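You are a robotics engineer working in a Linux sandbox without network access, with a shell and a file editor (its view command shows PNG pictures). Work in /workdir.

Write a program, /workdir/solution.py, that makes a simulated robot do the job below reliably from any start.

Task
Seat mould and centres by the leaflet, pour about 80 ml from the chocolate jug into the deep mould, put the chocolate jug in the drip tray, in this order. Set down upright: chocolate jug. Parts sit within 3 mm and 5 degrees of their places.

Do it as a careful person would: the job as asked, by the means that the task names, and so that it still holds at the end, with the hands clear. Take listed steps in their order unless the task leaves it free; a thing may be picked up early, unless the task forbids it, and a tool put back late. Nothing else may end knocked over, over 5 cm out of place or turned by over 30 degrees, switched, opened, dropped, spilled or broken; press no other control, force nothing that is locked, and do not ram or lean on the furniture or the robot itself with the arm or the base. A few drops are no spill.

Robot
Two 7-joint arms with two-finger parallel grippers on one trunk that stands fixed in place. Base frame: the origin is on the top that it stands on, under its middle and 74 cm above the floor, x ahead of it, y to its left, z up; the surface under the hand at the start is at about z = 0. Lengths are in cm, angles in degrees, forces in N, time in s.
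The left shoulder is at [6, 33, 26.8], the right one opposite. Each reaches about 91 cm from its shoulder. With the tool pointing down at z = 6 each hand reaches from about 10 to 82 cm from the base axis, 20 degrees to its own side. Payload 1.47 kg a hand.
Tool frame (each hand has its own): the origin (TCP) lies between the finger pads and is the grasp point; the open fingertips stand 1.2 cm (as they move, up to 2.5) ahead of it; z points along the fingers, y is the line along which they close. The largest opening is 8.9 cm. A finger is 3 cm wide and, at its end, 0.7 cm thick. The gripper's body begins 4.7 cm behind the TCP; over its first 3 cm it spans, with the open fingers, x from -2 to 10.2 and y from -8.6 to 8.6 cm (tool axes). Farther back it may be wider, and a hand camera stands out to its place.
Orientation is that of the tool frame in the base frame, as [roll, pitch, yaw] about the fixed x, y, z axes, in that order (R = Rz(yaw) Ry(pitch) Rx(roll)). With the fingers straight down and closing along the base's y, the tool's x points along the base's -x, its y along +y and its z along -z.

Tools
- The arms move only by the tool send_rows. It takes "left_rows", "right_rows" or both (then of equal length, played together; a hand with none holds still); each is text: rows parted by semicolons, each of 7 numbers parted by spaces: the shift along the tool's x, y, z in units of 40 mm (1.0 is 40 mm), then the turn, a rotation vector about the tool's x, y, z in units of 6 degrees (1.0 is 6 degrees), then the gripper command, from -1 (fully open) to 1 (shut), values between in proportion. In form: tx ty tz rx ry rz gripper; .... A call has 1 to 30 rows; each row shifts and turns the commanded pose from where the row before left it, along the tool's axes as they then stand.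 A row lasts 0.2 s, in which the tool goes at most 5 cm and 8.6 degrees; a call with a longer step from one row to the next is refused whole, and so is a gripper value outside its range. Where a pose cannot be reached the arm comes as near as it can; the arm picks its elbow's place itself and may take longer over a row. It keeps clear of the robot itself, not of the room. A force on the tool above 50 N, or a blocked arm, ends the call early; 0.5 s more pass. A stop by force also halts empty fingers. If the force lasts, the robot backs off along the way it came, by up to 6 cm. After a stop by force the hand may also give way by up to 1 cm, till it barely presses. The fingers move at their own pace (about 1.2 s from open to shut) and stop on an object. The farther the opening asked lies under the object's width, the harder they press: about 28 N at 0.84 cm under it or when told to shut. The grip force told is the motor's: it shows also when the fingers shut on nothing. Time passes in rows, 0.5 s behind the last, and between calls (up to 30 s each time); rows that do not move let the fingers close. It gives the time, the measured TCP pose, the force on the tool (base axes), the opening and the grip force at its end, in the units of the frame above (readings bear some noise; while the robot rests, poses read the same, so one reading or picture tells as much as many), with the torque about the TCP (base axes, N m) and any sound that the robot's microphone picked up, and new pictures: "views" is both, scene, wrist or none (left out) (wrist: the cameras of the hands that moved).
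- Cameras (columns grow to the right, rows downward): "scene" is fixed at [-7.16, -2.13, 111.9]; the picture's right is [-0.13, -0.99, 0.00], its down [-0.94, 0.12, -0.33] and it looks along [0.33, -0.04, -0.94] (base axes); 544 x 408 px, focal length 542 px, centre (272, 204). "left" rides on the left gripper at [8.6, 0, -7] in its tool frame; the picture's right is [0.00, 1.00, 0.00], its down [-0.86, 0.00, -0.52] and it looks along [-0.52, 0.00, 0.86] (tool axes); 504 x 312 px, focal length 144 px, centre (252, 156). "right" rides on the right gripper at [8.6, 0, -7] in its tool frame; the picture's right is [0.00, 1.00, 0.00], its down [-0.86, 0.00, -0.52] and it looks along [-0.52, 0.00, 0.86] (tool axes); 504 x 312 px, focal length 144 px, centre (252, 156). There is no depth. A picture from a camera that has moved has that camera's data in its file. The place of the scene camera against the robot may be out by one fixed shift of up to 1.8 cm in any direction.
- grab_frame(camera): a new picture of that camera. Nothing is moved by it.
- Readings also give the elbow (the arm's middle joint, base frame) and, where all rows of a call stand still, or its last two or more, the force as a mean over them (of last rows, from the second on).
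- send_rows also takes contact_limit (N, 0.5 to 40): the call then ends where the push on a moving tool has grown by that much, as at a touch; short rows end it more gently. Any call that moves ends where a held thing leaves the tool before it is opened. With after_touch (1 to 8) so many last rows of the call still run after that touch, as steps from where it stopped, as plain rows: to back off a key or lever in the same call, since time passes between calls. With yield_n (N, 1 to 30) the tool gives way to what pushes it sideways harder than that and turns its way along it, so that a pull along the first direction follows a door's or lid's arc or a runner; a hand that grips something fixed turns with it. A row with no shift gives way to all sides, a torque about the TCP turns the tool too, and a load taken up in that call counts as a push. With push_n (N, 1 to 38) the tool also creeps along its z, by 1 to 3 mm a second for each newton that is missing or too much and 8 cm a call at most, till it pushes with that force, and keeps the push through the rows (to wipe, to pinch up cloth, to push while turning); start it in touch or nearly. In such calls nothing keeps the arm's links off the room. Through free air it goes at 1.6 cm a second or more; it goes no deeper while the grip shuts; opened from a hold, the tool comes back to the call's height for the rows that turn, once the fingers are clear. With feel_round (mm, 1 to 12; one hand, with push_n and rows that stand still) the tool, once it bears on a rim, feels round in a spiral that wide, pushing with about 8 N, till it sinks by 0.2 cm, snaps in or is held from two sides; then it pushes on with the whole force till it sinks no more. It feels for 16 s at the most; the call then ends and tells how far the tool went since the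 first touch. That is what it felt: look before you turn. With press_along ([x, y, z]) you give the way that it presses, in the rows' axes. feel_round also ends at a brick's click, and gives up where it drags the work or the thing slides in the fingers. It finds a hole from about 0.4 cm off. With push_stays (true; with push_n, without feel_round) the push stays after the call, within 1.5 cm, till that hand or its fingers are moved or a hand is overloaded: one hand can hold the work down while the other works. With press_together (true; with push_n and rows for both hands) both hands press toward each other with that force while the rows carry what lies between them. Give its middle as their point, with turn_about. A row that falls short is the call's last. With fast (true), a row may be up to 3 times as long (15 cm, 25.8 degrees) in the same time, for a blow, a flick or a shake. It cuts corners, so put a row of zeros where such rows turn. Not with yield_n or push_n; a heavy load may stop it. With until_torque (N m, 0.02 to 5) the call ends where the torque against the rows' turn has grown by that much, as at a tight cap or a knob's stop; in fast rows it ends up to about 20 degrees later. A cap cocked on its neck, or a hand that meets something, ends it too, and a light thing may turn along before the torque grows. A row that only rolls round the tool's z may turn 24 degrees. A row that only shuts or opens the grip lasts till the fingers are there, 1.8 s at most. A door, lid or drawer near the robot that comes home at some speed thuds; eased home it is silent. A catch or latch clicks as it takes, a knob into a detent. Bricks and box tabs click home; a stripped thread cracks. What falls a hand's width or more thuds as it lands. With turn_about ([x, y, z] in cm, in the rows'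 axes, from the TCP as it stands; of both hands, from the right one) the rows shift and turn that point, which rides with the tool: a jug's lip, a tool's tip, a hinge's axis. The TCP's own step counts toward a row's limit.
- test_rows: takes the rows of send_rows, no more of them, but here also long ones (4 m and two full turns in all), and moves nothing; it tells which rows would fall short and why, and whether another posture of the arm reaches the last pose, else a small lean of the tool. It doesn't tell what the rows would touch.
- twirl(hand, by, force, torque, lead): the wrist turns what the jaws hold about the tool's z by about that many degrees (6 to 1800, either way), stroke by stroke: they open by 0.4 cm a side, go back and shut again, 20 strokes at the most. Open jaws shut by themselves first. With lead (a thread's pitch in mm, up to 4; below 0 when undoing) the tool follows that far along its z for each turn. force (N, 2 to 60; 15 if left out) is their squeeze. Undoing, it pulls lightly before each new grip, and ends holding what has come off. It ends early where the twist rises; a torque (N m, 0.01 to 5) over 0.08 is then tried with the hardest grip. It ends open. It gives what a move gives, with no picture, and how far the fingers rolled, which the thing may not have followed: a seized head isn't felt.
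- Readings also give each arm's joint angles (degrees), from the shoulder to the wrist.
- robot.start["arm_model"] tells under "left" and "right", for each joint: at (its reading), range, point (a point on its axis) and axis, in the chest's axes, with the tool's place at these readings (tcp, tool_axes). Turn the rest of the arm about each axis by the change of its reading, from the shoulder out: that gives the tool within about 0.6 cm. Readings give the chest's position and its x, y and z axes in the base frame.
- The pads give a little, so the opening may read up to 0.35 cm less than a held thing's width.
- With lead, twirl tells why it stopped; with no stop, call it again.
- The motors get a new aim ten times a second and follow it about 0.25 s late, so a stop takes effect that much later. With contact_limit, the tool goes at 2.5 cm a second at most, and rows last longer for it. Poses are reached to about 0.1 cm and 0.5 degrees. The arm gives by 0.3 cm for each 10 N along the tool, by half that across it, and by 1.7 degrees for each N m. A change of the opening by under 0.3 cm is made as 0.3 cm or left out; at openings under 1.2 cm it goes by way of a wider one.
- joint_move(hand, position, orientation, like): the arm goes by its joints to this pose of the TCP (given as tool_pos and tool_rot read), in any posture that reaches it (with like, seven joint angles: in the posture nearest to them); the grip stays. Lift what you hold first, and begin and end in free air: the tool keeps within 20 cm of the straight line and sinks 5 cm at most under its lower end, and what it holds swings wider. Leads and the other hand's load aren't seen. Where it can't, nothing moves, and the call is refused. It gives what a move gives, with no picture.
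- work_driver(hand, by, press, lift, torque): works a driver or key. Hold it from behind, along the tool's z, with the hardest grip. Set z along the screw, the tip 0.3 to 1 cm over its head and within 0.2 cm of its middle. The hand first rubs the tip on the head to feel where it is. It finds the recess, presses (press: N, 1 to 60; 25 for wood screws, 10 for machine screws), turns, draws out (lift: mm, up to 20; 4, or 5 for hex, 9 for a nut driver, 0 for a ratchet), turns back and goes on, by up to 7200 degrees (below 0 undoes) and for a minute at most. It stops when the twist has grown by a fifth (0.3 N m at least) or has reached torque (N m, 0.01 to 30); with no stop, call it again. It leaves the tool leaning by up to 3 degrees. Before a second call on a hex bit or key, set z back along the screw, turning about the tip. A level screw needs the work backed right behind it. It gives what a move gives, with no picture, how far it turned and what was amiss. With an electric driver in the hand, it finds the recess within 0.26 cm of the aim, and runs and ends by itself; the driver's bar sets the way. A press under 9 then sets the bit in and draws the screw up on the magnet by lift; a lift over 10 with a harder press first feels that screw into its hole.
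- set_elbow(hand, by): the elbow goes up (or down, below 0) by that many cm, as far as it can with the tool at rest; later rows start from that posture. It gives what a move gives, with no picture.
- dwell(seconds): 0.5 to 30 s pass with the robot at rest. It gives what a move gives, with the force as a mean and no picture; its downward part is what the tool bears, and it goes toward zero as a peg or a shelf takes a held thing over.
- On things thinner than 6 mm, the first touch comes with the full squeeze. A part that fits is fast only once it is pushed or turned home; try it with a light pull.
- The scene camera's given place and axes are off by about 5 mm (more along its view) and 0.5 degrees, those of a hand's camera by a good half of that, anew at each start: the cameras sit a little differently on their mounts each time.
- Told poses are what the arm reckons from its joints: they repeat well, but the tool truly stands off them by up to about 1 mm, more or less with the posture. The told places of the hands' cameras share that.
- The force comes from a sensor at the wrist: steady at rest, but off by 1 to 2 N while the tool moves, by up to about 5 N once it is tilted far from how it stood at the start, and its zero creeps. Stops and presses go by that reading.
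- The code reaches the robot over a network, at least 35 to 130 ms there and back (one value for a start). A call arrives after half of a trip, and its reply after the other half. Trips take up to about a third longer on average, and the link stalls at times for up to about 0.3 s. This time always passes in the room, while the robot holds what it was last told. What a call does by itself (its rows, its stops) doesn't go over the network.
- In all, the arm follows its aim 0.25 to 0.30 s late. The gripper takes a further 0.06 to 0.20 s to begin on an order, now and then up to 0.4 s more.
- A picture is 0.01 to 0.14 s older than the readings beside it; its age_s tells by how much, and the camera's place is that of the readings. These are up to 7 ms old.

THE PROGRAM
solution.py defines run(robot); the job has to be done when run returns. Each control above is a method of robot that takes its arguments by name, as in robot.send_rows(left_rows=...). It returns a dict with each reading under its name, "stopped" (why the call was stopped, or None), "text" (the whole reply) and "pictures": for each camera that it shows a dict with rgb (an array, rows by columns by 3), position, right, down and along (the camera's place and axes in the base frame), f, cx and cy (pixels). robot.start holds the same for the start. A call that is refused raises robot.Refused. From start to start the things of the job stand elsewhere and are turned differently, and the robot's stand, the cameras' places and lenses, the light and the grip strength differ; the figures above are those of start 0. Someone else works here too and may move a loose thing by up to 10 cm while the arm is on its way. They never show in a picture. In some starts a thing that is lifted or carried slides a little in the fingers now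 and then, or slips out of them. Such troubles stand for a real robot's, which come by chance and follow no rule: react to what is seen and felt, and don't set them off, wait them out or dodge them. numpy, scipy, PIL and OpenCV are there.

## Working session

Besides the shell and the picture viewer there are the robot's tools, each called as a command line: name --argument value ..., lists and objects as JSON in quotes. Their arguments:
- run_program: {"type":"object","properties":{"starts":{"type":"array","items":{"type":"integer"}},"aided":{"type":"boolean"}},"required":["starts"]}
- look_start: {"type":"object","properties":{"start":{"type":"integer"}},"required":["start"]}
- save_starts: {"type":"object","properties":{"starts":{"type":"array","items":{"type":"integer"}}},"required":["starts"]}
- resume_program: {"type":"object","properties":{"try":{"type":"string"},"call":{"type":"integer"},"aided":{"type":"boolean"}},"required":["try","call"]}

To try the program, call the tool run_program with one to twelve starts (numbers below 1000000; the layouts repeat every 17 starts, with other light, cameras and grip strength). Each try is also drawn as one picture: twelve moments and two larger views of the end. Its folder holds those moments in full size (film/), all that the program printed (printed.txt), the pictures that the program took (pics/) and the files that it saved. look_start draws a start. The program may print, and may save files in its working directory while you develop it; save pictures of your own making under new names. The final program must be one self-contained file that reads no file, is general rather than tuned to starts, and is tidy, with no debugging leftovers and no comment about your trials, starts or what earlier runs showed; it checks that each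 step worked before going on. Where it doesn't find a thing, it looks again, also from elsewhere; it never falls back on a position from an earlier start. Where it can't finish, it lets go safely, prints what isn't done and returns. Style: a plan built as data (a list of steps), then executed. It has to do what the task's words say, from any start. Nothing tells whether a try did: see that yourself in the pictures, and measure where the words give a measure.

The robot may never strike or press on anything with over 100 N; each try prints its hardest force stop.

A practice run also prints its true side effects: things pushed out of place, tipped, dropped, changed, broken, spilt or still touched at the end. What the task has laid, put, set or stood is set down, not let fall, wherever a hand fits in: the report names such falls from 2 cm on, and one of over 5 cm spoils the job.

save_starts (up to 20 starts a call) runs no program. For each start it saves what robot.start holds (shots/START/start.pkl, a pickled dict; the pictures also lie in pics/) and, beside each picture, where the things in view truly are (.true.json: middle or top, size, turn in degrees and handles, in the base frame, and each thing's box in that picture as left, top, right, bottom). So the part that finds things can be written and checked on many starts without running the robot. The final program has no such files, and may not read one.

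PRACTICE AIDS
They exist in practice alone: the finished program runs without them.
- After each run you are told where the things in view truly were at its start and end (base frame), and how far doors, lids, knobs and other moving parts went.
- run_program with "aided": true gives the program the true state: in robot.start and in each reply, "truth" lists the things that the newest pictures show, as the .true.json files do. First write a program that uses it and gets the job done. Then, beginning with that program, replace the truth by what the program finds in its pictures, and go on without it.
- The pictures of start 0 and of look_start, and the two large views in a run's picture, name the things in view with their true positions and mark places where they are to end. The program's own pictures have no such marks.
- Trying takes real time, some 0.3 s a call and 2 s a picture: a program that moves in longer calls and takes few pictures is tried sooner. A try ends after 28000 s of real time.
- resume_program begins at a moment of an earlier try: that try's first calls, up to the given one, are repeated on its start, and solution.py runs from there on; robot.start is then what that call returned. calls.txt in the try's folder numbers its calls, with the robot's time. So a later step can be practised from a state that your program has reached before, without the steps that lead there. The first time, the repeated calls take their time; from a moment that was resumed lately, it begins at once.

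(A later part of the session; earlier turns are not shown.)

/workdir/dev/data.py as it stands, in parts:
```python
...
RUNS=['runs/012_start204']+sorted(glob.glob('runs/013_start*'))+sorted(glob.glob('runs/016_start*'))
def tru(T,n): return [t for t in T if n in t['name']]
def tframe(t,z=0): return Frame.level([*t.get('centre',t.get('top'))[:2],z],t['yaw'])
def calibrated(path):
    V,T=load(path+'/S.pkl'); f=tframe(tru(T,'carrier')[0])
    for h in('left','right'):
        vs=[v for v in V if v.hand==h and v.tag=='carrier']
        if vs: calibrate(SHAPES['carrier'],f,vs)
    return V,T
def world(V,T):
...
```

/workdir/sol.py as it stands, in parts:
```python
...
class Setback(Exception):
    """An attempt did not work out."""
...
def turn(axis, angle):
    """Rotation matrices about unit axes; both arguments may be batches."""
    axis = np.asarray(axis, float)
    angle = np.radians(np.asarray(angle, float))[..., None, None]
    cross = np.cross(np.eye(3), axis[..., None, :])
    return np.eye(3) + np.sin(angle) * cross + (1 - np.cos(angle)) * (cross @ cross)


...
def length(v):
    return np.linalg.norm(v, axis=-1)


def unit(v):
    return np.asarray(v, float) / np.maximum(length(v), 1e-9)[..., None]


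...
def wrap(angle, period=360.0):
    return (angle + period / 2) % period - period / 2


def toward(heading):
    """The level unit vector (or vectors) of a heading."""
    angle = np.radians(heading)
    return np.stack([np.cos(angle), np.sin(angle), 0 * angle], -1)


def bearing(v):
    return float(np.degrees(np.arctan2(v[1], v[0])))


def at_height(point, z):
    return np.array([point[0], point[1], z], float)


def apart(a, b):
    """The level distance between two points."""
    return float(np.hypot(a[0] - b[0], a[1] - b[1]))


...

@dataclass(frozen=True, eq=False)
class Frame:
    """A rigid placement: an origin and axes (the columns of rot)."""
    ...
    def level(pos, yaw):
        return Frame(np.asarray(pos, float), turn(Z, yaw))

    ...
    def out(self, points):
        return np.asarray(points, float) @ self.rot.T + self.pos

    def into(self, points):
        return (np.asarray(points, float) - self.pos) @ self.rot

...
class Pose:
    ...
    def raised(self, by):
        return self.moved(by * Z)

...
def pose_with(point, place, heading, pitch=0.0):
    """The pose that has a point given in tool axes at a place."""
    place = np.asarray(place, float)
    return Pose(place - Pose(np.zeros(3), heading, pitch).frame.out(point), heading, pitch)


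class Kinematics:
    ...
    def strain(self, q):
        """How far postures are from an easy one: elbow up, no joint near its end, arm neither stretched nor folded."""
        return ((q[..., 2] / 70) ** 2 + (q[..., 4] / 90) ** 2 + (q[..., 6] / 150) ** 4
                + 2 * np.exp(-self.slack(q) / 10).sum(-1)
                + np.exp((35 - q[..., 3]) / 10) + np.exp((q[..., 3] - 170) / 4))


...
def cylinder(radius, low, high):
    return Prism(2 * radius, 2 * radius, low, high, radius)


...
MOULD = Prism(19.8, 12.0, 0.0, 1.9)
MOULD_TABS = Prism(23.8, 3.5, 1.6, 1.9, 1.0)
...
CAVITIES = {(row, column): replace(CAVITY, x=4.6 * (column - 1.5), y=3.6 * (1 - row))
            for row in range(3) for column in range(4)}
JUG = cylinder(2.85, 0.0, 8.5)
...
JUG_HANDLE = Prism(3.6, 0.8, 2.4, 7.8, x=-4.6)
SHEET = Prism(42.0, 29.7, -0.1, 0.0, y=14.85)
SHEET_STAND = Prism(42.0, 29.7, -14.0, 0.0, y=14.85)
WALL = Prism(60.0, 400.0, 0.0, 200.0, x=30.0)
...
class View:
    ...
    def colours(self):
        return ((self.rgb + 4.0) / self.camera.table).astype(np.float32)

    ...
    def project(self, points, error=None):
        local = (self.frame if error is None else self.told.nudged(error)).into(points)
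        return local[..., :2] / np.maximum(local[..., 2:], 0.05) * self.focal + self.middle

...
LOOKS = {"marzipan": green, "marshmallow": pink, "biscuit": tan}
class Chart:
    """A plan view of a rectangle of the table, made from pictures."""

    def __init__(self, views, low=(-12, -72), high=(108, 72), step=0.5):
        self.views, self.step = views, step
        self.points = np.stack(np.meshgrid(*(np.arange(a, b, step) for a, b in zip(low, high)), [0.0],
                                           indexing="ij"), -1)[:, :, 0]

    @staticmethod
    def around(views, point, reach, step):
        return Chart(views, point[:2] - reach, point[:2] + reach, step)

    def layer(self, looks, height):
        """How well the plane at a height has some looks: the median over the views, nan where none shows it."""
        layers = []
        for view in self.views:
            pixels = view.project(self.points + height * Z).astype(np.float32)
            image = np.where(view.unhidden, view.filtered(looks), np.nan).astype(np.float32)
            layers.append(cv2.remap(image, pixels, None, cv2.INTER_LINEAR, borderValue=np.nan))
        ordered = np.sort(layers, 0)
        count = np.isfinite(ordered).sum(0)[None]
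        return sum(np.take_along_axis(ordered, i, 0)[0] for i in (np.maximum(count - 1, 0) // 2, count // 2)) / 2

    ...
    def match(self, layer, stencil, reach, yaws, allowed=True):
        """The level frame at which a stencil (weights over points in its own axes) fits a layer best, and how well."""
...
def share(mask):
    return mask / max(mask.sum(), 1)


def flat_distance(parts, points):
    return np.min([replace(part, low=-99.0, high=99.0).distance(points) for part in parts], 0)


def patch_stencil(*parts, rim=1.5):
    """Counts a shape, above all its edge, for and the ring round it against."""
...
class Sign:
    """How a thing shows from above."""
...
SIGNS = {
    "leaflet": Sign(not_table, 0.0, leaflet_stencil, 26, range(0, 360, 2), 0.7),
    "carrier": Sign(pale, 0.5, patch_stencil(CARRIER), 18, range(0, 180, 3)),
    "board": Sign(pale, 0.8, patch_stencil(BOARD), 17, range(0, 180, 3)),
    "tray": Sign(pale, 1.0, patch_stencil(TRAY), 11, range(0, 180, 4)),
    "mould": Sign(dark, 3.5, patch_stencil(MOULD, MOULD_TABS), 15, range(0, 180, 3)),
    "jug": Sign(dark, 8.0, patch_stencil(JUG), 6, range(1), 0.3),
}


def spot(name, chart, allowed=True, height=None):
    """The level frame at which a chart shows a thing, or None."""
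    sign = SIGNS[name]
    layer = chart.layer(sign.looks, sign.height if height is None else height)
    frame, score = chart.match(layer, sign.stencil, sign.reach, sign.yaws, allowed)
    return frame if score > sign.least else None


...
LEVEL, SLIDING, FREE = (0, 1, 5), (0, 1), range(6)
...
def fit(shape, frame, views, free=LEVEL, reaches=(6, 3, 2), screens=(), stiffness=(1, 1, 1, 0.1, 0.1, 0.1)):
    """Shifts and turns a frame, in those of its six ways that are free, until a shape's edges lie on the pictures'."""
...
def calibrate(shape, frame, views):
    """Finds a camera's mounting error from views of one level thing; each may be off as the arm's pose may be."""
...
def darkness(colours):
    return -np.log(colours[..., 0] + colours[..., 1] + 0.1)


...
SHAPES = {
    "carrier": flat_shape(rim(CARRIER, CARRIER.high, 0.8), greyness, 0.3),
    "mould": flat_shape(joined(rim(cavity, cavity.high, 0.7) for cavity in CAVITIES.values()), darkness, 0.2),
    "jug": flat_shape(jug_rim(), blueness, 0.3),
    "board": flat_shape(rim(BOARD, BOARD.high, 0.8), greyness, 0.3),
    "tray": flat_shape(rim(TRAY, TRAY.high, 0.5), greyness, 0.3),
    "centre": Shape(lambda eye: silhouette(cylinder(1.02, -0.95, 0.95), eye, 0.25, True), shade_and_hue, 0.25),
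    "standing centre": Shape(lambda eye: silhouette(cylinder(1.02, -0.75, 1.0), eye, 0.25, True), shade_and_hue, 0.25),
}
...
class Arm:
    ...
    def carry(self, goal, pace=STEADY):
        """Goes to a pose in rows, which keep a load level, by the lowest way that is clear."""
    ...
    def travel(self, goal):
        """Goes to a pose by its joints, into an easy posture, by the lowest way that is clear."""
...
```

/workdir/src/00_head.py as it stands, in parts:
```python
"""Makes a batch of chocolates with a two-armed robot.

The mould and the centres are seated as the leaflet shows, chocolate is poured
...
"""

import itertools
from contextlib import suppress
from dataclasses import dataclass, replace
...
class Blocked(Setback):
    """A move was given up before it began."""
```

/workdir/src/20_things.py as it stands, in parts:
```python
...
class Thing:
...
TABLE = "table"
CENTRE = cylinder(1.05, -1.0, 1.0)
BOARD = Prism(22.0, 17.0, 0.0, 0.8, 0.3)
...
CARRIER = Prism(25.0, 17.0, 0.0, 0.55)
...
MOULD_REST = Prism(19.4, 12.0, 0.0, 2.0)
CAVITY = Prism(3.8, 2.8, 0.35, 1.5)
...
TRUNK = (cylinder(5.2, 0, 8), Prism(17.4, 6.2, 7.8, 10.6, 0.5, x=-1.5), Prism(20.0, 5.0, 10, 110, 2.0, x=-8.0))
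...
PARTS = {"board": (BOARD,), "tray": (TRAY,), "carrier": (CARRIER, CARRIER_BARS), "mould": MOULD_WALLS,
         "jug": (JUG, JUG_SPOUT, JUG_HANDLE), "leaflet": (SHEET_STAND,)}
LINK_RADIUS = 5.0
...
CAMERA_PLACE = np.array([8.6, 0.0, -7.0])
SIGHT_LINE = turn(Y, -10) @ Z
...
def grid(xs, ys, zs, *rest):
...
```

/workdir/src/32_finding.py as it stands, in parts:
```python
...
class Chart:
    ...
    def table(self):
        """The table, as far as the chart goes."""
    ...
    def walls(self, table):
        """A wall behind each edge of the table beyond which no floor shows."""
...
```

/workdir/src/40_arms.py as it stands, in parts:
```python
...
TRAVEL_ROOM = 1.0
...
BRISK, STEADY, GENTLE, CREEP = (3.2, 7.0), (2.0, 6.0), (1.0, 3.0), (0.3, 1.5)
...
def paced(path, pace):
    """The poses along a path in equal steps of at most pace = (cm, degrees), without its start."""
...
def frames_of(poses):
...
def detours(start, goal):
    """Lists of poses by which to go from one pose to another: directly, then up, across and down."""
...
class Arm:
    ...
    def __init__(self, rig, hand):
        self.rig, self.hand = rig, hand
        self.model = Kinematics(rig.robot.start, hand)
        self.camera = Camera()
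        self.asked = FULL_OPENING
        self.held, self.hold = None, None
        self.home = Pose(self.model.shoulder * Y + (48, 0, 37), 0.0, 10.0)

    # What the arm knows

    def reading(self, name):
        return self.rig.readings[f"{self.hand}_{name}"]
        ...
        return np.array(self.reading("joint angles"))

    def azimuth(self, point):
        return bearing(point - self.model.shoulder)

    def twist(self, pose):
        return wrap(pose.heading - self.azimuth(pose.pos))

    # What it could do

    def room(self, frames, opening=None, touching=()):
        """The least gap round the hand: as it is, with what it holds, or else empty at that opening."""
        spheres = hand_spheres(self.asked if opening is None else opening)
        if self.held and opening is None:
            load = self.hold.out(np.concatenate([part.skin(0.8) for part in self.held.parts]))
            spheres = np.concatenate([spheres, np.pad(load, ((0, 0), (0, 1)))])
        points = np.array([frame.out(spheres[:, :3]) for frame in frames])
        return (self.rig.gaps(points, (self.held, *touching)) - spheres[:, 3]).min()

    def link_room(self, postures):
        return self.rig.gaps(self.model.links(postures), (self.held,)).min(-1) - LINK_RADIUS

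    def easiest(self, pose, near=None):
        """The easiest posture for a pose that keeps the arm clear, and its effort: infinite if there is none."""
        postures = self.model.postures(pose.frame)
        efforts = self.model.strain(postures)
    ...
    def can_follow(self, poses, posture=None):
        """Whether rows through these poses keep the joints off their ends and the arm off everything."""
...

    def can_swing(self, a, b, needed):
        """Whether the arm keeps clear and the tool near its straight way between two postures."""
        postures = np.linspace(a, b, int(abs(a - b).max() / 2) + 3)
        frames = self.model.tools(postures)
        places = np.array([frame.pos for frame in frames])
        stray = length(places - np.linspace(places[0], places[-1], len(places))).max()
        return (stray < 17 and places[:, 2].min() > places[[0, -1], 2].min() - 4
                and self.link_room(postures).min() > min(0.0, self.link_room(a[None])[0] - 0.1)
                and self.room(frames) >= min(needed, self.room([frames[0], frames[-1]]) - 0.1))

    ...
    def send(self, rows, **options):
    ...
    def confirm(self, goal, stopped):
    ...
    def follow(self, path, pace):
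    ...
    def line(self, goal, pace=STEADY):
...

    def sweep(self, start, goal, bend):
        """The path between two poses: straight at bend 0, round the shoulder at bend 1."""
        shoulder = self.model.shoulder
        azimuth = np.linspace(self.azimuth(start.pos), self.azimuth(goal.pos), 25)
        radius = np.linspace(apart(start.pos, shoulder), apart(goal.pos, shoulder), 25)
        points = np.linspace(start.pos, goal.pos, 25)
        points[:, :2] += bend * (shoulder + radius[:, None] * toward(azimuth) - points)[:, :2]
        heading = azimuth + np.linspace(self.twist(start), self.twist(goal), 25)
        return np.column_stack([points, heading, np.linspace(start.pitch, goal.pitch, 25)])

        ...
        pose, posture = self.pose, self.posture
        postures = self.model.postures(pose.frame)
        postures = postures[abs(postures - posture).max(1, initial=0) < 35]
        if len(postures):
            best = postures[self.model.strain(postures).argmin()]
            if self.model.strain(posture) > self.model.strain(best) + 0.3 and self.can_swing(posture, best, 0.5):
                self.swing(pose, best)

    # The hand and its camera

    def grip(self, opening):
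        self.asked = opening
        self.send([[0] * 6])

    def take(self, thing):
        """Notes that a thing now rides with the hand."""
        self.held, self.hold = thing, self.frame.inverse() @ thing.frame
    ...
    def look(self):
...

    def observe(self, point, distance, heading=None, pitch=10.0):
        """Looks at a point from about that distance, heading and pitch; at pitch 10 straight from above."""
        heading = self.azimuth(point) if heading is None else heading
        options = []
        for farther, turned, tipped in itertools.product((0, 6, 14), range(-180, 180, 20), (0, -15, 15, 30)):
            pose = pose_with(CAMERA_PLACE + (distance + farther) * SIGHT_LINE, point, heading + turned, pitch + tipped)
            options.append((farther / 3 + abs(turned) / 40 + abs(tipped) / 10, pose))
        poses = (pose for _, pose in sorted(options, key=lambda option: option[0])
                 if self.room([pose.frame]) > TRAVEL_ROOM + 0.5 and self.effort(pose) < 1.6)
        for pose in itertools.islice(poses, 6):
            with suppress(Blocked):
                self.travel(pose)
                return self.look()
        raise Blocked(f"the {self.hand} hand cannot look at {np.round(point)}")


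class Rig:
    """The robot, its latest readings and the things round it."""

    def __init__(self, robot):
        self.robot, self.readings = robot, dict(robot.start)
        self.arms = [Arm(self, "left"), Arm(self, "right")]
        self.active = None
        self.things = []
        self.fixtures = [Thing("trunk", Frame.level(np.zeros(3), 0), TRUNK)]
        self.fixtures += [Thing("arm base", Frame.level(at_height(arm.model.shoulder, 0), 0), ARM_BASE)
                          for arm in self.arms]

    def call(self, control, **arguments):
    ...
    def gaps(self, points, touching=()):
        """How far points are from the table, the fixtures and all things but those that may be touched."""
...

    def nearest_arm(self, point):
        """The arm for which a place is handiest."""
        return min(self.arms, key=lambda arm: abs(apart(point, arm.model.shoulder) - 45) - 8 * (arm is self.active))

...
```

View /tmp/m.png

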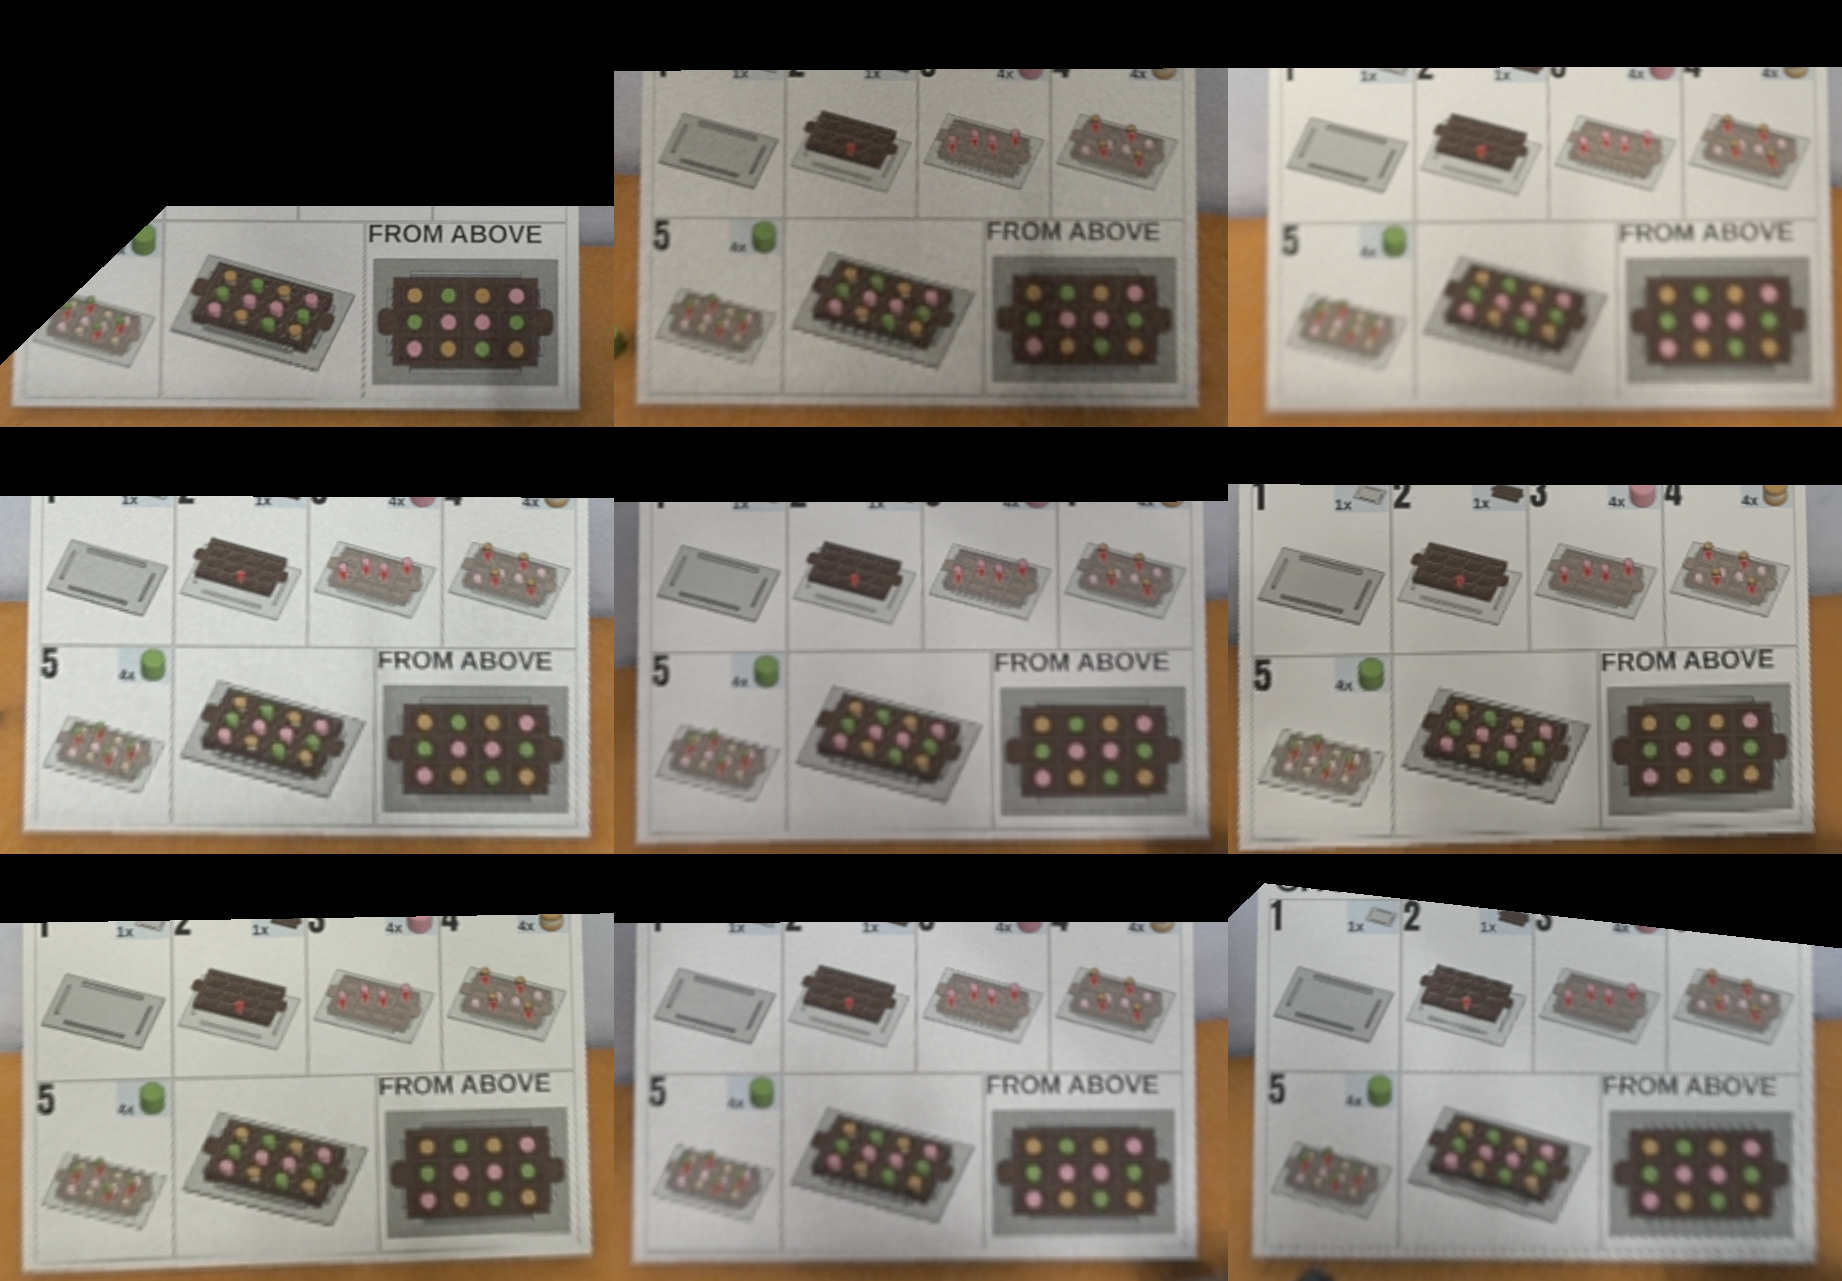

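```bash
cd /workdir
python3 - <<'P'
s=open('src/32_finding.py').read()
s=s.replace('''    """A plan view of a rectangle of the table, made from pictures."""

    def __init__(self, views, low=(-12, -72), high=(108, 72), step=0.5):
        self.views, self.step = views, step
''','''    """A plan view of a rectangle of the table, or of another plane, made from pictures."""

    def __init__(self, views, low=(-12, -72), high=(108, 72), step=0.5, plane=ORIGIN):
        self.views, self.step, self.plane = views, step, plane
''')
s=s.replace("pixels = view.project(self.points + height * Z).astype(np.float32)","pixels = view.project(self.plane.out(self.points + height * Z)).astype(np.float32)")
s=s.replace('''    "mould": Sign(dark, 3.5, patch_stencil(MOULD, MOULD_TABS), 15, range(0, 180, 3)),
    "jug": Sign(dark, 8.0, patch_stencil(JUG), 6, range(1), 0.3),
''','''    "mould": Sign(dark, 3.0, patch_stencil(MOULD, MOULD_TABS), 15, range(0, 180, 3), 0.45),
    "jug": Sign(dark, 7.8, patch_stencil(JUG, JUG_HANDLE, rim=1.0), 8, range(0, 360, 8), 0.3),
''')
a=s.index('def spot(')
s=s[:a]+'''def spot(name, chart, allowed=True):
    """The level frame at which a chart shows a thing, or None."""
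    sign = SIGNS[name]
    frame, score = chart.match(chart.layer(sign.looks, sign.height), sign.stencil, sign.reach, sign.yaws, allowed)
    return frame if score > sign.least else None


def brightness(colours):
    return np.log(colours[..., 0] + colours[..., 1] + 0.1)


def read_leaflet(views, sheet):
    """The cavities with the kind of centre for each, in the order of the leaflet's steps."""
    chart = Chart(views, (1 - SHEET.long / 2, 1), (SHEET.long / 2, SHEET.wide), 0.12, sheet)
    marks = [replace(cylinder(0.4, 0, 0), x=cavity.x * DRAWING_SCALE, y=cavity.y * DRAWING_SCALE)
             for cavity in CAVITIES.values()]

    def dots(points):
        gap = flat_distance(marks, points)
        return share(gap < 0) - share((gap > 0.4) & (gap < 0.7))

    drawing, contrast = chart.match(chart.layer(brightness, 0.0), dots, 6.5, range(-6, 7, 3))
    layers = {kind: np.nan_to_num(chart.layer(looks, 0.0)).astype(np.float32) for kind, looks in LOOKS.items()}
    pattern, clearest = {}, []
    for cavity, mark in zip(CAVITIES, marks):
        inside = flat_distance([mark], drawing.into(chart.points)) < 0
        shares = {kind: layer[inside].mean() for kind, layer in layers.items()}
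        pattern[cavity] = max(shares, key=shares.get)
        clearest.append(max(shares.values()) / (sum(shares.values()) + 0.1))

    # Each step is headed by a picture of its part, larger than any in the drawings.
    icons = {kind: cv2.GaussianBlur(layer, (0, 0), 0.7 / chart.step) for kind, layer in layers.items()}
    places = {kind: chart.points.reshape(-1, 3)[icon.argmax()] for kind, icon in icons.items()}
    if contrast < 0.3 or min(clearest) < 0.55 or min(icon.max() for icon in icons.values()) < 0.4:
        raise Setback("the leaflet cannot be read from here")
    order = sorted(places, key=lambda kind: (places[kind][1] < SHEET.wide / 2, places[kind][0]))
    return sorted(pattern.items(), key=lambda item: order.index(item[1]))
'''
open('src/32_finding.py','w').write(s)
s=open('src/34_fitting.py').read()
s=s.replace("    return -np.log(colours[..., 0] + colours[..., 1] + 0.1)","    return -brightness(colours)")
open('src/34_fitting.py','w').write(s)
s=open('src/20_things.py').read()
s=s.replace("SHEET_STAND =","SHEET_LEAN = Frame(np.zeros(3), turn(X, 61))\nDRAWING_SCALE = 0.555\nSHEET_STAND =")
open('src/20_things.py','w').write(s)
s=open('src/10_geometry.py').read()
s=s.replace('''@dataclass(frozen=True, eq=False)
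class Pose:''','''ORIGIN = Frame.level(np.zeros(3), 0)


@dataclass(frozen=True, eq=False)
class Pose:''')
open('src/10_geometry.py','w').write(s)
P
./build.sh dev/collect.py; cat > /tmp/a.py <<'P'
from data import *
import sol
for r in RUNS:
    V,T=calibrated(r); table,W,fx=world(V,T); v=[v for v in V if v.tag=='leaflet'][0]; f=W['leaflet'].frame
    t0=time.time()
    try: o=' '.join(f'{k[:4]}{a}{b}' for (a,b),k in read_leaflet([v],f))
    except Setback as e: o=e
    chart = Chart([v], (1 - SHEET.long / 2, 1), (SHEET.long / 2, SHEET.wide), 0.12, f)
    ic={k[:4]:cv2.GaussianBlur(np.nan_to_num(chart.layer(l,0.)).astype(np.float32),(0,0),0.7/.12) for k,l in LOOKS.items()}
    print(r[-3:],o,round(time.time()-t0,1),[(k,round(float(i.max()),2),chart.points.reshape(-1,3)[i.argmax()][:2].round().tolist()) for k,i in ic.items()])
    t=tru(T,'jug')[0]; f0=tframe(t); f0=Frame.level(f0.out([-1.8,0,0]),f0.yaw+180); o=[W['jug'].frame]
    for v in [v for v in V if v.tag=='jug'][:2]: o.append(spot('jug',Chart.around([v],f0.pos,20,0.3)))
    print('     jug',[g and (round(apart(g.pos,f0.pos),1),round(wrap(g.yaw-f0.yaw))) for g in o])
P
./py /tmp/a.py | sed 's/np.float64//g; s/  */ /g; s/\[ /[/g' | cut -c1-1460
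```

```text
204 the leaflet cannot be read from here 0.3 [('marz', 0.59, [-12.0, 13.0]), ('mars', 0.48, [8.0, 5.0]), ('bisc', 0.24, [8.0, 9.0])]
 jug [(0.6, -4), (0.4, -4), (0.1, 4)]
205 the leaflet cannot be read from here 0.2 [('marz', 0.59, [-12.0, 13.0]), ('mars', 0.58, [13.0, 7.0]), ('bisc', 0.26, [-0.0, 7.0])]
 jug [(0.4, -4), (0.4, -4), (0.4, 4)]
206 the leaflet cannot be read from here 0.2 [('marz', 0.53, [-11.0, 13.0]), ('mars', 0.74, [13.0, 7.0]), ('bisc', 0.24, [-4.0, 9.0])]
 jug [(0.5, -7), (0.2, 1), (0.4, 9)]
207 the leaflet cannot be read from here 0.2 [('marz', 0.6, [-12.0, 13.0]), ('mars', 0.68, [11.0, 7.0]), ('bisc', 0.25, [0.0, 7.0])]
 jug [(0.7, -8), (0.4, 0), (0.4, 8)]
209 the leaflet cannot be read from here 0.2 [('marz', 0.61, [-12.0, 13.0]), ('mars', 0.65, [12.0, 7.0]), ('bisc', 0.33, [0.0, 6.0])]
 jug [(0.5, -14), (0.2, 2), (0.4, -6)]
212 mars03 mars11 mars12 mars20 bisc00 bisc02 bisc21 bisc23 marz01 marz10 marz13 marz22 0.2 [('marz', 0.67, [-12.0, 13.0]), ('mars', 0.58, [8.0, 26.0]), ('bisc', 0.49, [18.0, 26.0])]
 jug [(0.4, 8), (0.2, 0), (0.2, 8)]
214 the leaflet cannot be read from here 0.2 [('marz', 0.61, [-12.0, 13.0]), ('mars', 0.6, [12.0, 7.0]), ('bisc', 0.21, [-5.0, 9.0])]
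 jug [(0.8, 6), (0.1, -2), (0.2, 6)]
226 the leaflet cannot be read from here 0.3 [('marz', 0.6, [-12.0, 13.0]), ('mars', 0.59, [11.0, 7.0]), ('bisc', 0.37, [-0.0, 7.0])]
 jug [(0.5, -6), (0.4, 2), (0.6, -6)]
229 marz01 marz10 marz13 marz22 mars03 mars11 mars12 mars20 bisc00 bisc02 bisc21 bisc23 0.2 [('marz', 0.62, [-12.0, 13.0]), ('mars', 0.58, [11.0, 7.0]), ('bisc', 0.44, [16.0, 5.0])]
 jug [(0.4, 8), (0.2, 0), (0.4, 8)]
```

```bash
cd /workdir && python3 - <<'P'
s=open('src/32_finding.py').read()
a=s.index('def read_leaflet(')
s=s[:a]+'''def read_leaflet(views, sheet):
    """The cavities with the kind of centre for each, in the order of the leaflet's steps."""
    chart = Chart(views, (-SHEET.long / 2, 0), (SHEET.long / 2 + 2, SHEET.wide), 0.12, sheet)
    marks = [replace(cylinder(0.4, 0, 0), x=cavity.x * DRAWING_SCALE, y=cavity.y * DRAWING_SCALE)
             for cavity in CAVITIES.values()]

    def dots(points):
        gap = flat_distance(marks, points)
        return share(gap < 0) - share((gap > 0.4) & (gap < 0.7))

    drawing, contrast = chart.match(chart.layer(brightness, 0.0), dots, 6.5, range(-6, 7, 2))
    layers = {kind: np.nan_to_num(chart.layer(looks, 0.0)).astype(np.float32) for kind, looks in LOOKS.items()}

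    def kind_at(place, size, leeway):
        near = length(drawing.into(chart.points) - (*place, 0)) < leeway
        scores = {kind: cv2.GaussianBlur(layer, (0, 0), size / 3 / chart.step)[near].max(initial=0)
                  for kind, layer in layers.items()}
        second, best = sorted(scores, key=scores.get)[-2:]
        if contrast < 0.3 or scores[best] < max(0.3, 1.2 * scores[second]):
            raise Setback("the leaflet cannot be read from here")
        return best

    pattern = {cavity: kind_at((mark.x, mark.y), 0.7, 0.15) for cavity, mark in zip(CAVITIES, marks)}
    order = [kind_at(place, 1.6, 2.0) for place in STEP_ICONS]
    if set(order) != set(pattern.values()):
        raise Setback("the leaflet's steps do not match its drawing")
    return sorted(pattern.items(), key=lambda item: order.index(item[1]))
'''
open('src/32_finding.py','w').write(s)
s=open('src/20_things.py').read()
s=s.replace("DRAWING_SCALE = 0.555\n","DRAWING_SCALE = 0.555  # of the leaflet's view from above\nSTEP_ICONS = ((-4.1, 19.2), (6.2, 19.2), (-24.3, 6.0))  # from the middle of that view\n")
open('src/20_things.py','w').write(s)

s=open('src/40_arms.py').read()
a=s.index('    def sweep(self'); b=s.index('    # The hand and its camera')
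s=s[:a]+'''    def sweep(self, start, goal, bulge=0.0):
        """A path between two poses that bulges to its left by so much, with the hand turning evenly on the arm."""
        shares = np.linspace(0, 1, 25)[:, None]
        left = unit(np.cross(Z, goal.pos - start.pos))
        points = start.pos + shares * (goal.pos - start.pos) + bulge * np.sin(np.pi * shares) * left
        heading = np.unwrap([self.azimuth(point) for point in points], period=360)
        heading += np.linspace(self.twist(start), self.twist(goal), 25)
        return np.column_stack([points, heading, np.linspace(start.pitch, goal.pitch, 25)])

    def carry(self, goal, pace):
        """Goes to a pose in rows, which keep a load level, by the lowest way that is clear."""
        start = self.pose
        needed = min(TRAVEL_ROOM, self.room([start.frame, goal.frame]) - 0.05)
        bulges = [bulge for bulge in (0, 5, -5, 10, -10, 16, -16, 24, -24) if abs(bulge) <= apart(start.pos, goal.pos)]
        for stops, bulge in itertools.product(detours(start, goal), bulges):
            legs = [self.sweep(a, b, bulge) for a, b in zip(stops, stops[1:])]
            poses = paced(np.concatenate(legs), (1.2, 5.0))
            if self.room(frames_of(poses)) >= needed and self.can_follow(poses):
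                for leg in legs:
                    self.follow(leg, pace)
                return
        raise Blocked(f"the {self.hand} arm finds no clear way to {np.round(goal.pos)}")

    # Moving by the joints

    def swing(self, goal, posture):
        orientation = Rotation.from_matrix(goal.frame.rot).as_euler("xyz", degrees=True)
        reply = self.rig.call("joint_move", hand=self.hand, position=goal.pos.tolist(),
                              orientation=orientation.tolist(), like=posture.tolist())
        self.confirm(goal, reply["stopped"])

    def travel(self, goal):
        """Goes to a pose by its joints, into an easy posture, by the lowest way that is clear."""
        start = self.pose
        *halfway, heading, pitch = self.sweep(start, goal)[12]
        ways = list(detours(start, goal))
        ways += [[start, Pose(at_height(halfway, z), heading, pitch), goal] for z in (15, 25, 37)]
        ways += [[*way, goal] for way in detours(start, self.home)]
        for stops in ways:
            postures = [self.posture]
            for stop in stops[1:]:
                posture, effort = self.easiest(stop, postures[-1])
                if effort == np.inf or not self.can_swing(postures[-1], posture):
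                    break
                postures.append(posture)
            else:
                for stop, posture in zip(stops[1:], postures[1:]):
                    self.swing(stop, posture)
                return
        raise Blocked(f"the {self.hand} arm finds no clear way to {np.round(goal.pos)}")

    def go(self, goal, pace=STEADY):
        """Goes to a pose in free air, for choice in rows with a load and by the joints without."""
        self.rig.give_way_to(self)
        first, second = [lambda: self.travel(goal), lambda: self.carry(goal, pace)][::-1 if self.held else 1]
        try:
            first()
        except Blocked:
            second()
        if self.model.strain(self.posture) > self.easiest(goal)[1] + 0.7:
            with suppress(Blocked):
                self.travel(goal)

    def withdraw(self):
        """Rises until the hand and its load are in free air."""
        poses = [self.pose.raised(by) for by in np.arange(0, 14.0)]
        clear = next((pose for pose in poses if self.room([pose.frame]) > TRAVEL_ROOM + 0.3), poses[4])
        if clear is not poses[0]:
            self.line(clear, GENTLE)

    def go_home(self):
        if length(self.frame.pos - self.home.pos) > 1:
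            try:
                self.travel(self.home)
            except Blocked:
                self.carry(self.home, STEADY)

'''+s[b:]
a=s.index('    def observe(self'); b=s.index('class Rig:')
s=s[:a].rstrip()+'\n\n\n'+s[b:]
a=s.index('    def nearest_arm(')
s=s[:a]+'''    def other(self, arm):
        return self.arms[arm is self.arms[0]]

    def give_way_to(self, arm):
        """Sends the other arm home before this one works."""
        self.other(arm).go_home()
        self.active = arm

    def observe(self, point, distance, heading=None, pitch=10.0, arms=None):
        """Looks at a point from about that distance, heading and pitch; at pitch 10 straight from above."""
        options = []
        for arm, farther, turned, tipped in itertools.product(arms or self.arms, (0, 6, 14), range(-180, 180, 20),
                                                              (0, -15, 15, 30)):
            facing = turned + (arm.azimuth(point) if heading is None else heading)
            pose = pose_with(CAMERA_PLACE + (distance + farther) * SIGHT_LINE, point, facing, pitch + tipped)
            cost = farther / 3 + abs(tipped) / 10 + abs(turned) / (150 if heading is None else 40)
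            options.append((cost + arm.unhandiness(point), arm, pose))
        feasible = ((arm, pose) for _, arm, pose in sorted(options, key=lambda option: option[0])
                    if arm.room([pose.frame]) > TRAVEL_ROOM + 0.5 and arm.effort(pose) < 1.6)
        for arm, pose in itertools.islice(feasible, 6):
            with suppress(Blocked):
                arm.go(pose)
                return arm.look()
        raise Blocked(f"no hand can look at {np.round(point)}")

    def choose(self, options):
        """The cheapest of some (cost, arm, pose, ...); one that was chosen before counts as dearer each time."""
        def key(option):
            _, arm, pose = option[:3]
            return arm.hand, *np.round([*pose.pos / 2, pose.heading % 360 / 30, pose.pitch / 10])

        options = [option for option in options if option[0] < np.inf]
        if not options:
            return None
        best = min(options, key=lambda option: option[0] + 0.6 * self.chosen[key(option)])
        self.chosen[key(best)] += 1
        return best[1:]
'''
s=s.replace('''        self.active = None
''','''        self.active, self.chosen = None, Counter()
''')
s=s.replace('''Thing("trunk", Frame.level(np.zeros(3), 0), TRUNK)''','''Thing("trunk", ORIGIN, TRUNK)''')
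s=s.replace('''    # What it could do
''','''    def unhandiness(self, point):
        return abs(apart(point, self.model.shoulder) - 45) / 25 + 0.4 * (self is not self.rig.active)

    # What it could do
''')
s=s.replace('''    def can_swing(self, a, b, needed):
        """Whether the arm keeps clear and the tool near its straight way between two postures."""''','''    def can_swing(self, a, b):
        """Whether, between two postures, the arm keeps clear, the tool near its straight way and a jug level."""''')
s=s.replace('''        return (stray < 17 and''','''        if self.held and self.held.name == "jug" and max((frame @ self.hold).tilt for frame in frames) > 20:
            return False
        return (stray < 17 and''')
s=s.replace("min(needed, self.room([frames[0], frames[-1]]) - 0.1))","min(TRAVEL_ROOM, self.room([frames[0], frames[-1]]) - 0.1))")
s=s.replace('''    def link_room(self, postures):
        return self.rig.gaps(self.model.links(postures), (self.held,)).min(-1) - LINK_RADIUS
''','''    def link_room(self, postures):
        """The least gap round the arm in each of some postures, also from the other arm at its home."""
        links = self.model.links(postures)
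        between = length(links[..., None, :] - self.rig.other(self).parked).min(-1) - LINK_RADIUS
        return np.minimum(self.rig.gaps(links, (self.held,)), between).min(-1) - LINK_RADIUS
''')
s=s.replace('''        self.home = Pose(self.model.shoulder * Y + (48, 0, 37), 0.0, 10.0)
''','''        self.home = Pose(self.model.shoulder * Y + (48, 0, 37), 0.0, 10.0)
        postures = self.model.postures(self.home.frame)
        self.parked = np.concatenate([self.model.links(postures[[self.model.strain(postures).argmin()]])[0],
                                      self.home.frame.out(grid([0], [-5, 5], [-3, -10]))])
''')
s=s.replace('''    def grip(self, opening):
        self.asked = opening
        self.send([[0] * 6])
''','''    def grip(self, opening):
        if opening != self.asked:
            self.asked = opening
            self.send([[0] * 6])
''')
open('src/40_arms.py','w').write(s)
s=open('src/00_head.py').read()
s=s.replace("from contextlib","from collections import Counter\nfrom contextlib")
open('src/00_head.py','w').write(s)
P
cat > src/50_bench.py <<'P'
# ---------------------------------------------------------------- what is on the table

OVERLOOKS = ((48, 33, 0, 10), (46, 12, -15, -12), (62, 14, -10, 30))  # x, y, heading and pitch of the left hand
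LEAST_SUPPORT = {"carrier": 0.7, "board": 0.6, "tray": 0.55, "mould": 0.45, "jug": 0.6}
SEATED = Frame.level(CARRIER.high * Z, 0)  # the mould, in the carrier's axes


def seat(cavity):
    """Where the middle of a centre belongs, in the mould's axes."""
    pocket = CAVITIES[cavity]
    return np.array([pocket.x, pocket.y, pocket.low - CENTRE.low])


class Bench(Rig):
    """The robot with all that it has found and done."""

    def __init__(self, robot):
        super().__init__(robot)
        self.table, self.recipe, self.views = None, [], []
        self.seated = {}
        self.first_fill, self.fill = None, None

    def __getitem__(self, name):
        return next(thing for thing in self.things if thing.name == name)

    @property
    def centres(self):
        return [thing for thing in self.things if thing.name in LOOKS]

    def near(self, point, reach):
        return [thing for thing in self.things if thing.distance(point) < reach]

    def floor(self, points):
        """The height of what a centre would stand on."""
        heights = np.zeros(points.shape[:-1])
        for name, part in (("board", BOARD), ("carrier", CARRIER), ("mould", replace(MOULD, high=CAVITY.high))):
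            frame = self[name].frame
            heights = np.where(flat_distance([part], frame.into(points)) < 0, frame.pos[2] + part.high, heights)
        in_cavity = flat_distance(CAVITIES.values(), self["mould"].frame.into(points)) < 0
        return heights - in_cavity * (CAVITY.high - CAVITY.low)

    def free_places(self, near, clearance, but=None):
        """Places on the bare table with so much room round them, the nearest first."""
        points = grid(range(12, 80, 3), range(-60, 61, 3), [0.0])
        inside = flat_distance(self.table.parts, self.table.frame.into(points)) < -clearance - 2
        points = points[inside & (self.gaps(points + 0.5 * Z, (TABLE, but)) > clearance)]
        return points[length(points - at_height(near, 0)).argsort()]

    # Looking for things

    def overview(self):
        views = []
        for arm in self.arms:
            for x, y, heading, pitch in OVERLOOKS:
                side = arm.model.side
                with suppress(Blocked):
                    arm.go(Pose(np.array([x, side * y, arm.home.pos[2]]), side * heading, pitch))
                    views.append(arm.look())
        return views

    def lookouts(self, distance, near):
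        """Views of one part of the table after another."""
        points = grid(range(14, 100, 22), range(-55, 56, 22), [0.0])
        points = points[self.table.distance(points) < 1]
        for point in points[length(points - near).argsort()]:
            with suppress(Blocked):
                yield self.observe(point, distance)

    def find(self, name, views):
        """Where on the table a thing is; while some views do not show it, more are taken from elsewhere."""
        views, lookouts = list(views), self.lookouts(42, self.table.frame.pos)
        while True:
            chart = Chart(views[-8:])
            frame = spot(name, chart, self.table.distance(chart.points) < 0.01)
            if frame:
                return frame
            views.append(next(lookouts, None))
            if views[-1] is None:
                raise Setback(f"the {name} is nowhere to be seen")

    def measure(self, thing, views, free=LEVEL, reaches=(6, 3, 2)):
        """Corrects a thing's frame from some views and returns whether they bear it out."""
        screens = [other for other in self.near(thing.frame.pos, thing.radius + 6) if other is not thing
                   and other.name in ("mould", "jug", *LOOKS)]
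        found = fit(SHAPES[thing.name], thing.frame, views, free, reaches, screens)
        if found.support < LEAST_SUPPORT[thing.name] or found.count < 30:
            return False
        thing.frame = found.frame
        return True

    def locate(self, name, distance=22.0):
        """Looks at a thing from above, wherever it has got to, measures it and returns the view."""
        thing = self[name]
        for farther in (0, 0, 12, None, 0):
            if farther is None:
                self.move(thing, self.find(name, self.overview()))
                continue
            aim = at_height(thing.frame.pos, SIGNS[name].height)
            view = self.observe(aim, distance + farther)
            frame = spot(name, Chart.around([view], aim, 28, 0.4))
            if frame:
                self.move(thing, frame)
                free = FREE if name == "mould" else LEVEL
                if apart(frame.pos, aim) < 4 and self.measure(thing, [view], free, (8, 5, 3, 2)):
                    return view
        raise Setback(f"the {name} cannot be made out")

    @staticmethod
    def move(thing, frame):
        """Notes a rough new place; all but the jug look the same when turned half round."""
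        yaw = thing.frame.yaw + wrap(frame.yaw - thing.frame.yaw, 360 if thing.name == "jug" else 180)
        thing.frame = Frame.level(at_height(frame.pos, thing.frame.pos[2]), yaw)

    # Keeping count of the centres

    def notice_centres(self, chart):
        """Adds the centres that a chart newly shows, forgets loose ones that it lacks, and returns its blobs."""
        allowed = self.table.distance(chart.points) < 0.01
        for thing in self.things + self.fixtures:
            if thing.name not in (*LOOKS, "board", "carrier", "tray", "mould"):
                allowed &= thing.distance(chart.points + 2 * Z) > (3.0 if thing.name == "jug" else 0.6)
        blobs = list(chart.centres(allowed))
        unseen = chart.points[np.isnan(chart.layer(green, 2.0))]
        for centre in self.centres:
            place = at_height(centre.frame.pos, 0)
            in_view = (length(place - chart.points.mean((0, 1))) < 0.3 * chart.step * len(chart.points)
                       and length(unseen - place).min(initial=9) > 1.5)
            there = any(kind == centre.name and apart(blob, place) < 2.0 for kind, blob in blobs)
            if in_view and not there and centre not in self.seated.values():
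                self.things.remove(centre)
        for kind, blob in blobs:
            if all(apart(blob, centre.frame.pos) > 2.2 + 0.6 * (kind == centre.name) for centre in self.centres):
                self.things.append(Thing(kind, Frame.level(at_height(blob, self.floor(blob) + 1), 0), (CENTRE,)))
        return blobs

    def loose_centre(self, kind):
        """The unseated centre of a kind that is nearest to the mould; if none is known, the table is searched."""
        mould = self["mould"].frame.pos
        lookouts = self.lookouts(26, mould)
        while True:
            loose = [centre for centre in self.centres if centre.name == kind and centre not in self.seated.values()]
            if loose:
                return min(loose, key=lambda centre: apart(centre.frame.pos, mould))
            view = next(lookouts, None)
            if view is None:
                raise Setback(f"no {kind} centre is left to be seen")
            self.notice_centres(Chart.around([view], view.frame.pos, 20, 0.3))

    def fit_standing(self, centre, views, frame=None):
        screens = [thing for thing in self.near(centre.frame.pos, 6) if thing is not centre]
        return fit(SHAPES["standing centre"], frame or centre.frame, views, SLIDING, (4, 2.5, 2), screens)

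    def study(self, centre):
        """Finds out exactly where and how a centre stands or lies, and returns the views that show it."""
        view = self.observe(centre.frame.pos, 17)
        blobs = self.notice_centres(Chart.around([view], centre.frame.pos, 14, 0.25))
        blobs = [blob for kind, blob in blobs if kind == centre.name and apart(blob, centre.frame.pos) < 2.0]
        if not blobs:
            self.things = [thing for thing in self.things if thing is not centre]
            raise Setback(f"the {centre.name} centre is no longer where it was")
        blob = min(blobs, key=lambda blob: apart(blob, centre.frame.pos))
        floors = self.floor(blob + 2.0 * toward(np.arange(0, 360, 30)))
        centre.frame = Frame.level(at_height(blob, self.floor(blob) + 1), 0)
        standing = self.fit_standing(centre, [view])
        lying = max((fit(SHAPES["centre"], frame, [view], (1, 2, 3), (3, 2)) for frame in lying_at(centre.frame.pos)),
                    key=lambda found: found.support)
        if standing.support > max(0.7, lying.support + 0.1) and np.ptp(floors) < 0.1:
            centre.frame = standing.frame
            return [view]

        views = [view]
        for turned in (0, 90):
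            along = bearing(lying.frame.rot[:, 2]) + turned
            heading = self.active.azimuth(blob) + wrap(along - self.active.azimuth(blob), 180)
            with suppress(Blocked):
                views.append(self.observe(centre.frame.pos, 16, heading, 45))
        screens = [thing for thing in self.near(centre.frame.pos, 6) if thing is not centre]
        best = max((fit(SHAPES["centre"], frame, views, range(5), (4, 3, 2, 2), screens)
                    for frame in (standing.frame, *lying_at(lying.frame.pos))), key=lambda found: found.support)
        if best.support < 0.55:
            raise Setback(f"the {centre.name} centre cannot be made out")
        place, axis = best.frame.pos, best.frame.rot[:, 2] * np.sign(best.frame.rot[2, 2])
        lean, rest = np.degrees(np.arccos(axis[2])), self.floor(place) + 1
        if abs(place[2] - rest) < 0.4 and lean < 10:
            centre.frame = self.fit_standing(centre, views, Frame.level(at_height(place, rest), 0)).frame
        elif abs(place[2] - rest) < 0.4 and lean > 78:
            centre.frame = leaning(at_height(place, rest), bearing(axis), 90)
        else:
            centre.frame = leaning(place, bearing(axis), lean)
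        return views


def leaning(place, heading, lean):
    return Frame(place, turn(Z, heading) @ turn(Y, lean))


def lying_at(place):
    return [leaning(place, heading, 90) for heading in range(0, 180, 30)]


def survey(bench):
    """Finds the table, a wall by it and everything on it."""
    views = [arm.look() for arm in bench.arms]
    for arm in bench.arms:
        arm.go_home()
    views += bench.overview()
    chart = Chart(views)
    bench.table = chart.table()
    bench.fixtures = [thing for thing in bench.fixtures if thing.name != "wall"] + list(chart.walls(bench.table))
    bench.things = []
    for name in SIGNS:
        bench.things.append(Thing(name, bench.find(name, views), PARTS[name]))
    bench["leaflet"].frame @= SHEET_LEAN
    mould = bench["mould"]
    bench.things.append(Thing("rest", mould.frame, (MOULD_REST,)))
    mould.frame @= Frame.level(MOULD_REST.high * Z, 0)
    bench.notice_centres(Chart(views, step=0.4))
    bench.views = views


def calibrate_camera(bench, arm):
    """Learns how a camera sits on its hand by looking at the carrier from three sides."""
    carrier = bench["carrier"]
    views = [bench.observe(carrier.frame.pos, distance, arm.azimuth(carrier.frame.pos) + twist, pitch, [arm])
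             for twist, distance, pitch in ((-90, 25, 10), (0, 21, 25), (90, 25, 10))]
    bench.move(carrier, bench.find("carrier", views))
    found = calibrate(SHAPES["carrier"], carrier.frame, views)
    if found.support < 0.85:
        arm.camera.error = np.zeros(6)
        raise Setback("the carrier's outline is not clear")
    carrier.frame = found.frame
    bench.views += views


def study_leaflet(bench):
    sheet, views = bench["leaflet"].frame, []
    bench.measure(bench["board"], bench.views)
    for aim, distance, turned in (((6, 17, 0), 30, 0), ((8, 21, 0), 24, 20), ((0, 10, 0), 26, -20)):
        views.append(bench.observe(sheet.out(aim), distance, sheet.yaw + 90 + turned, 55))
        for some in (views[-1:], views):
            with suppress(Setback):
                bench.recipe = read_leaflet(some, sheet)
                return
    bench["leaflet"].frame = bench.find("leaflet", bench.overview()) @ SHEET_LEAN
    raise Setback("the leaflet cannot be read")
P
```

```text
(no output)
```

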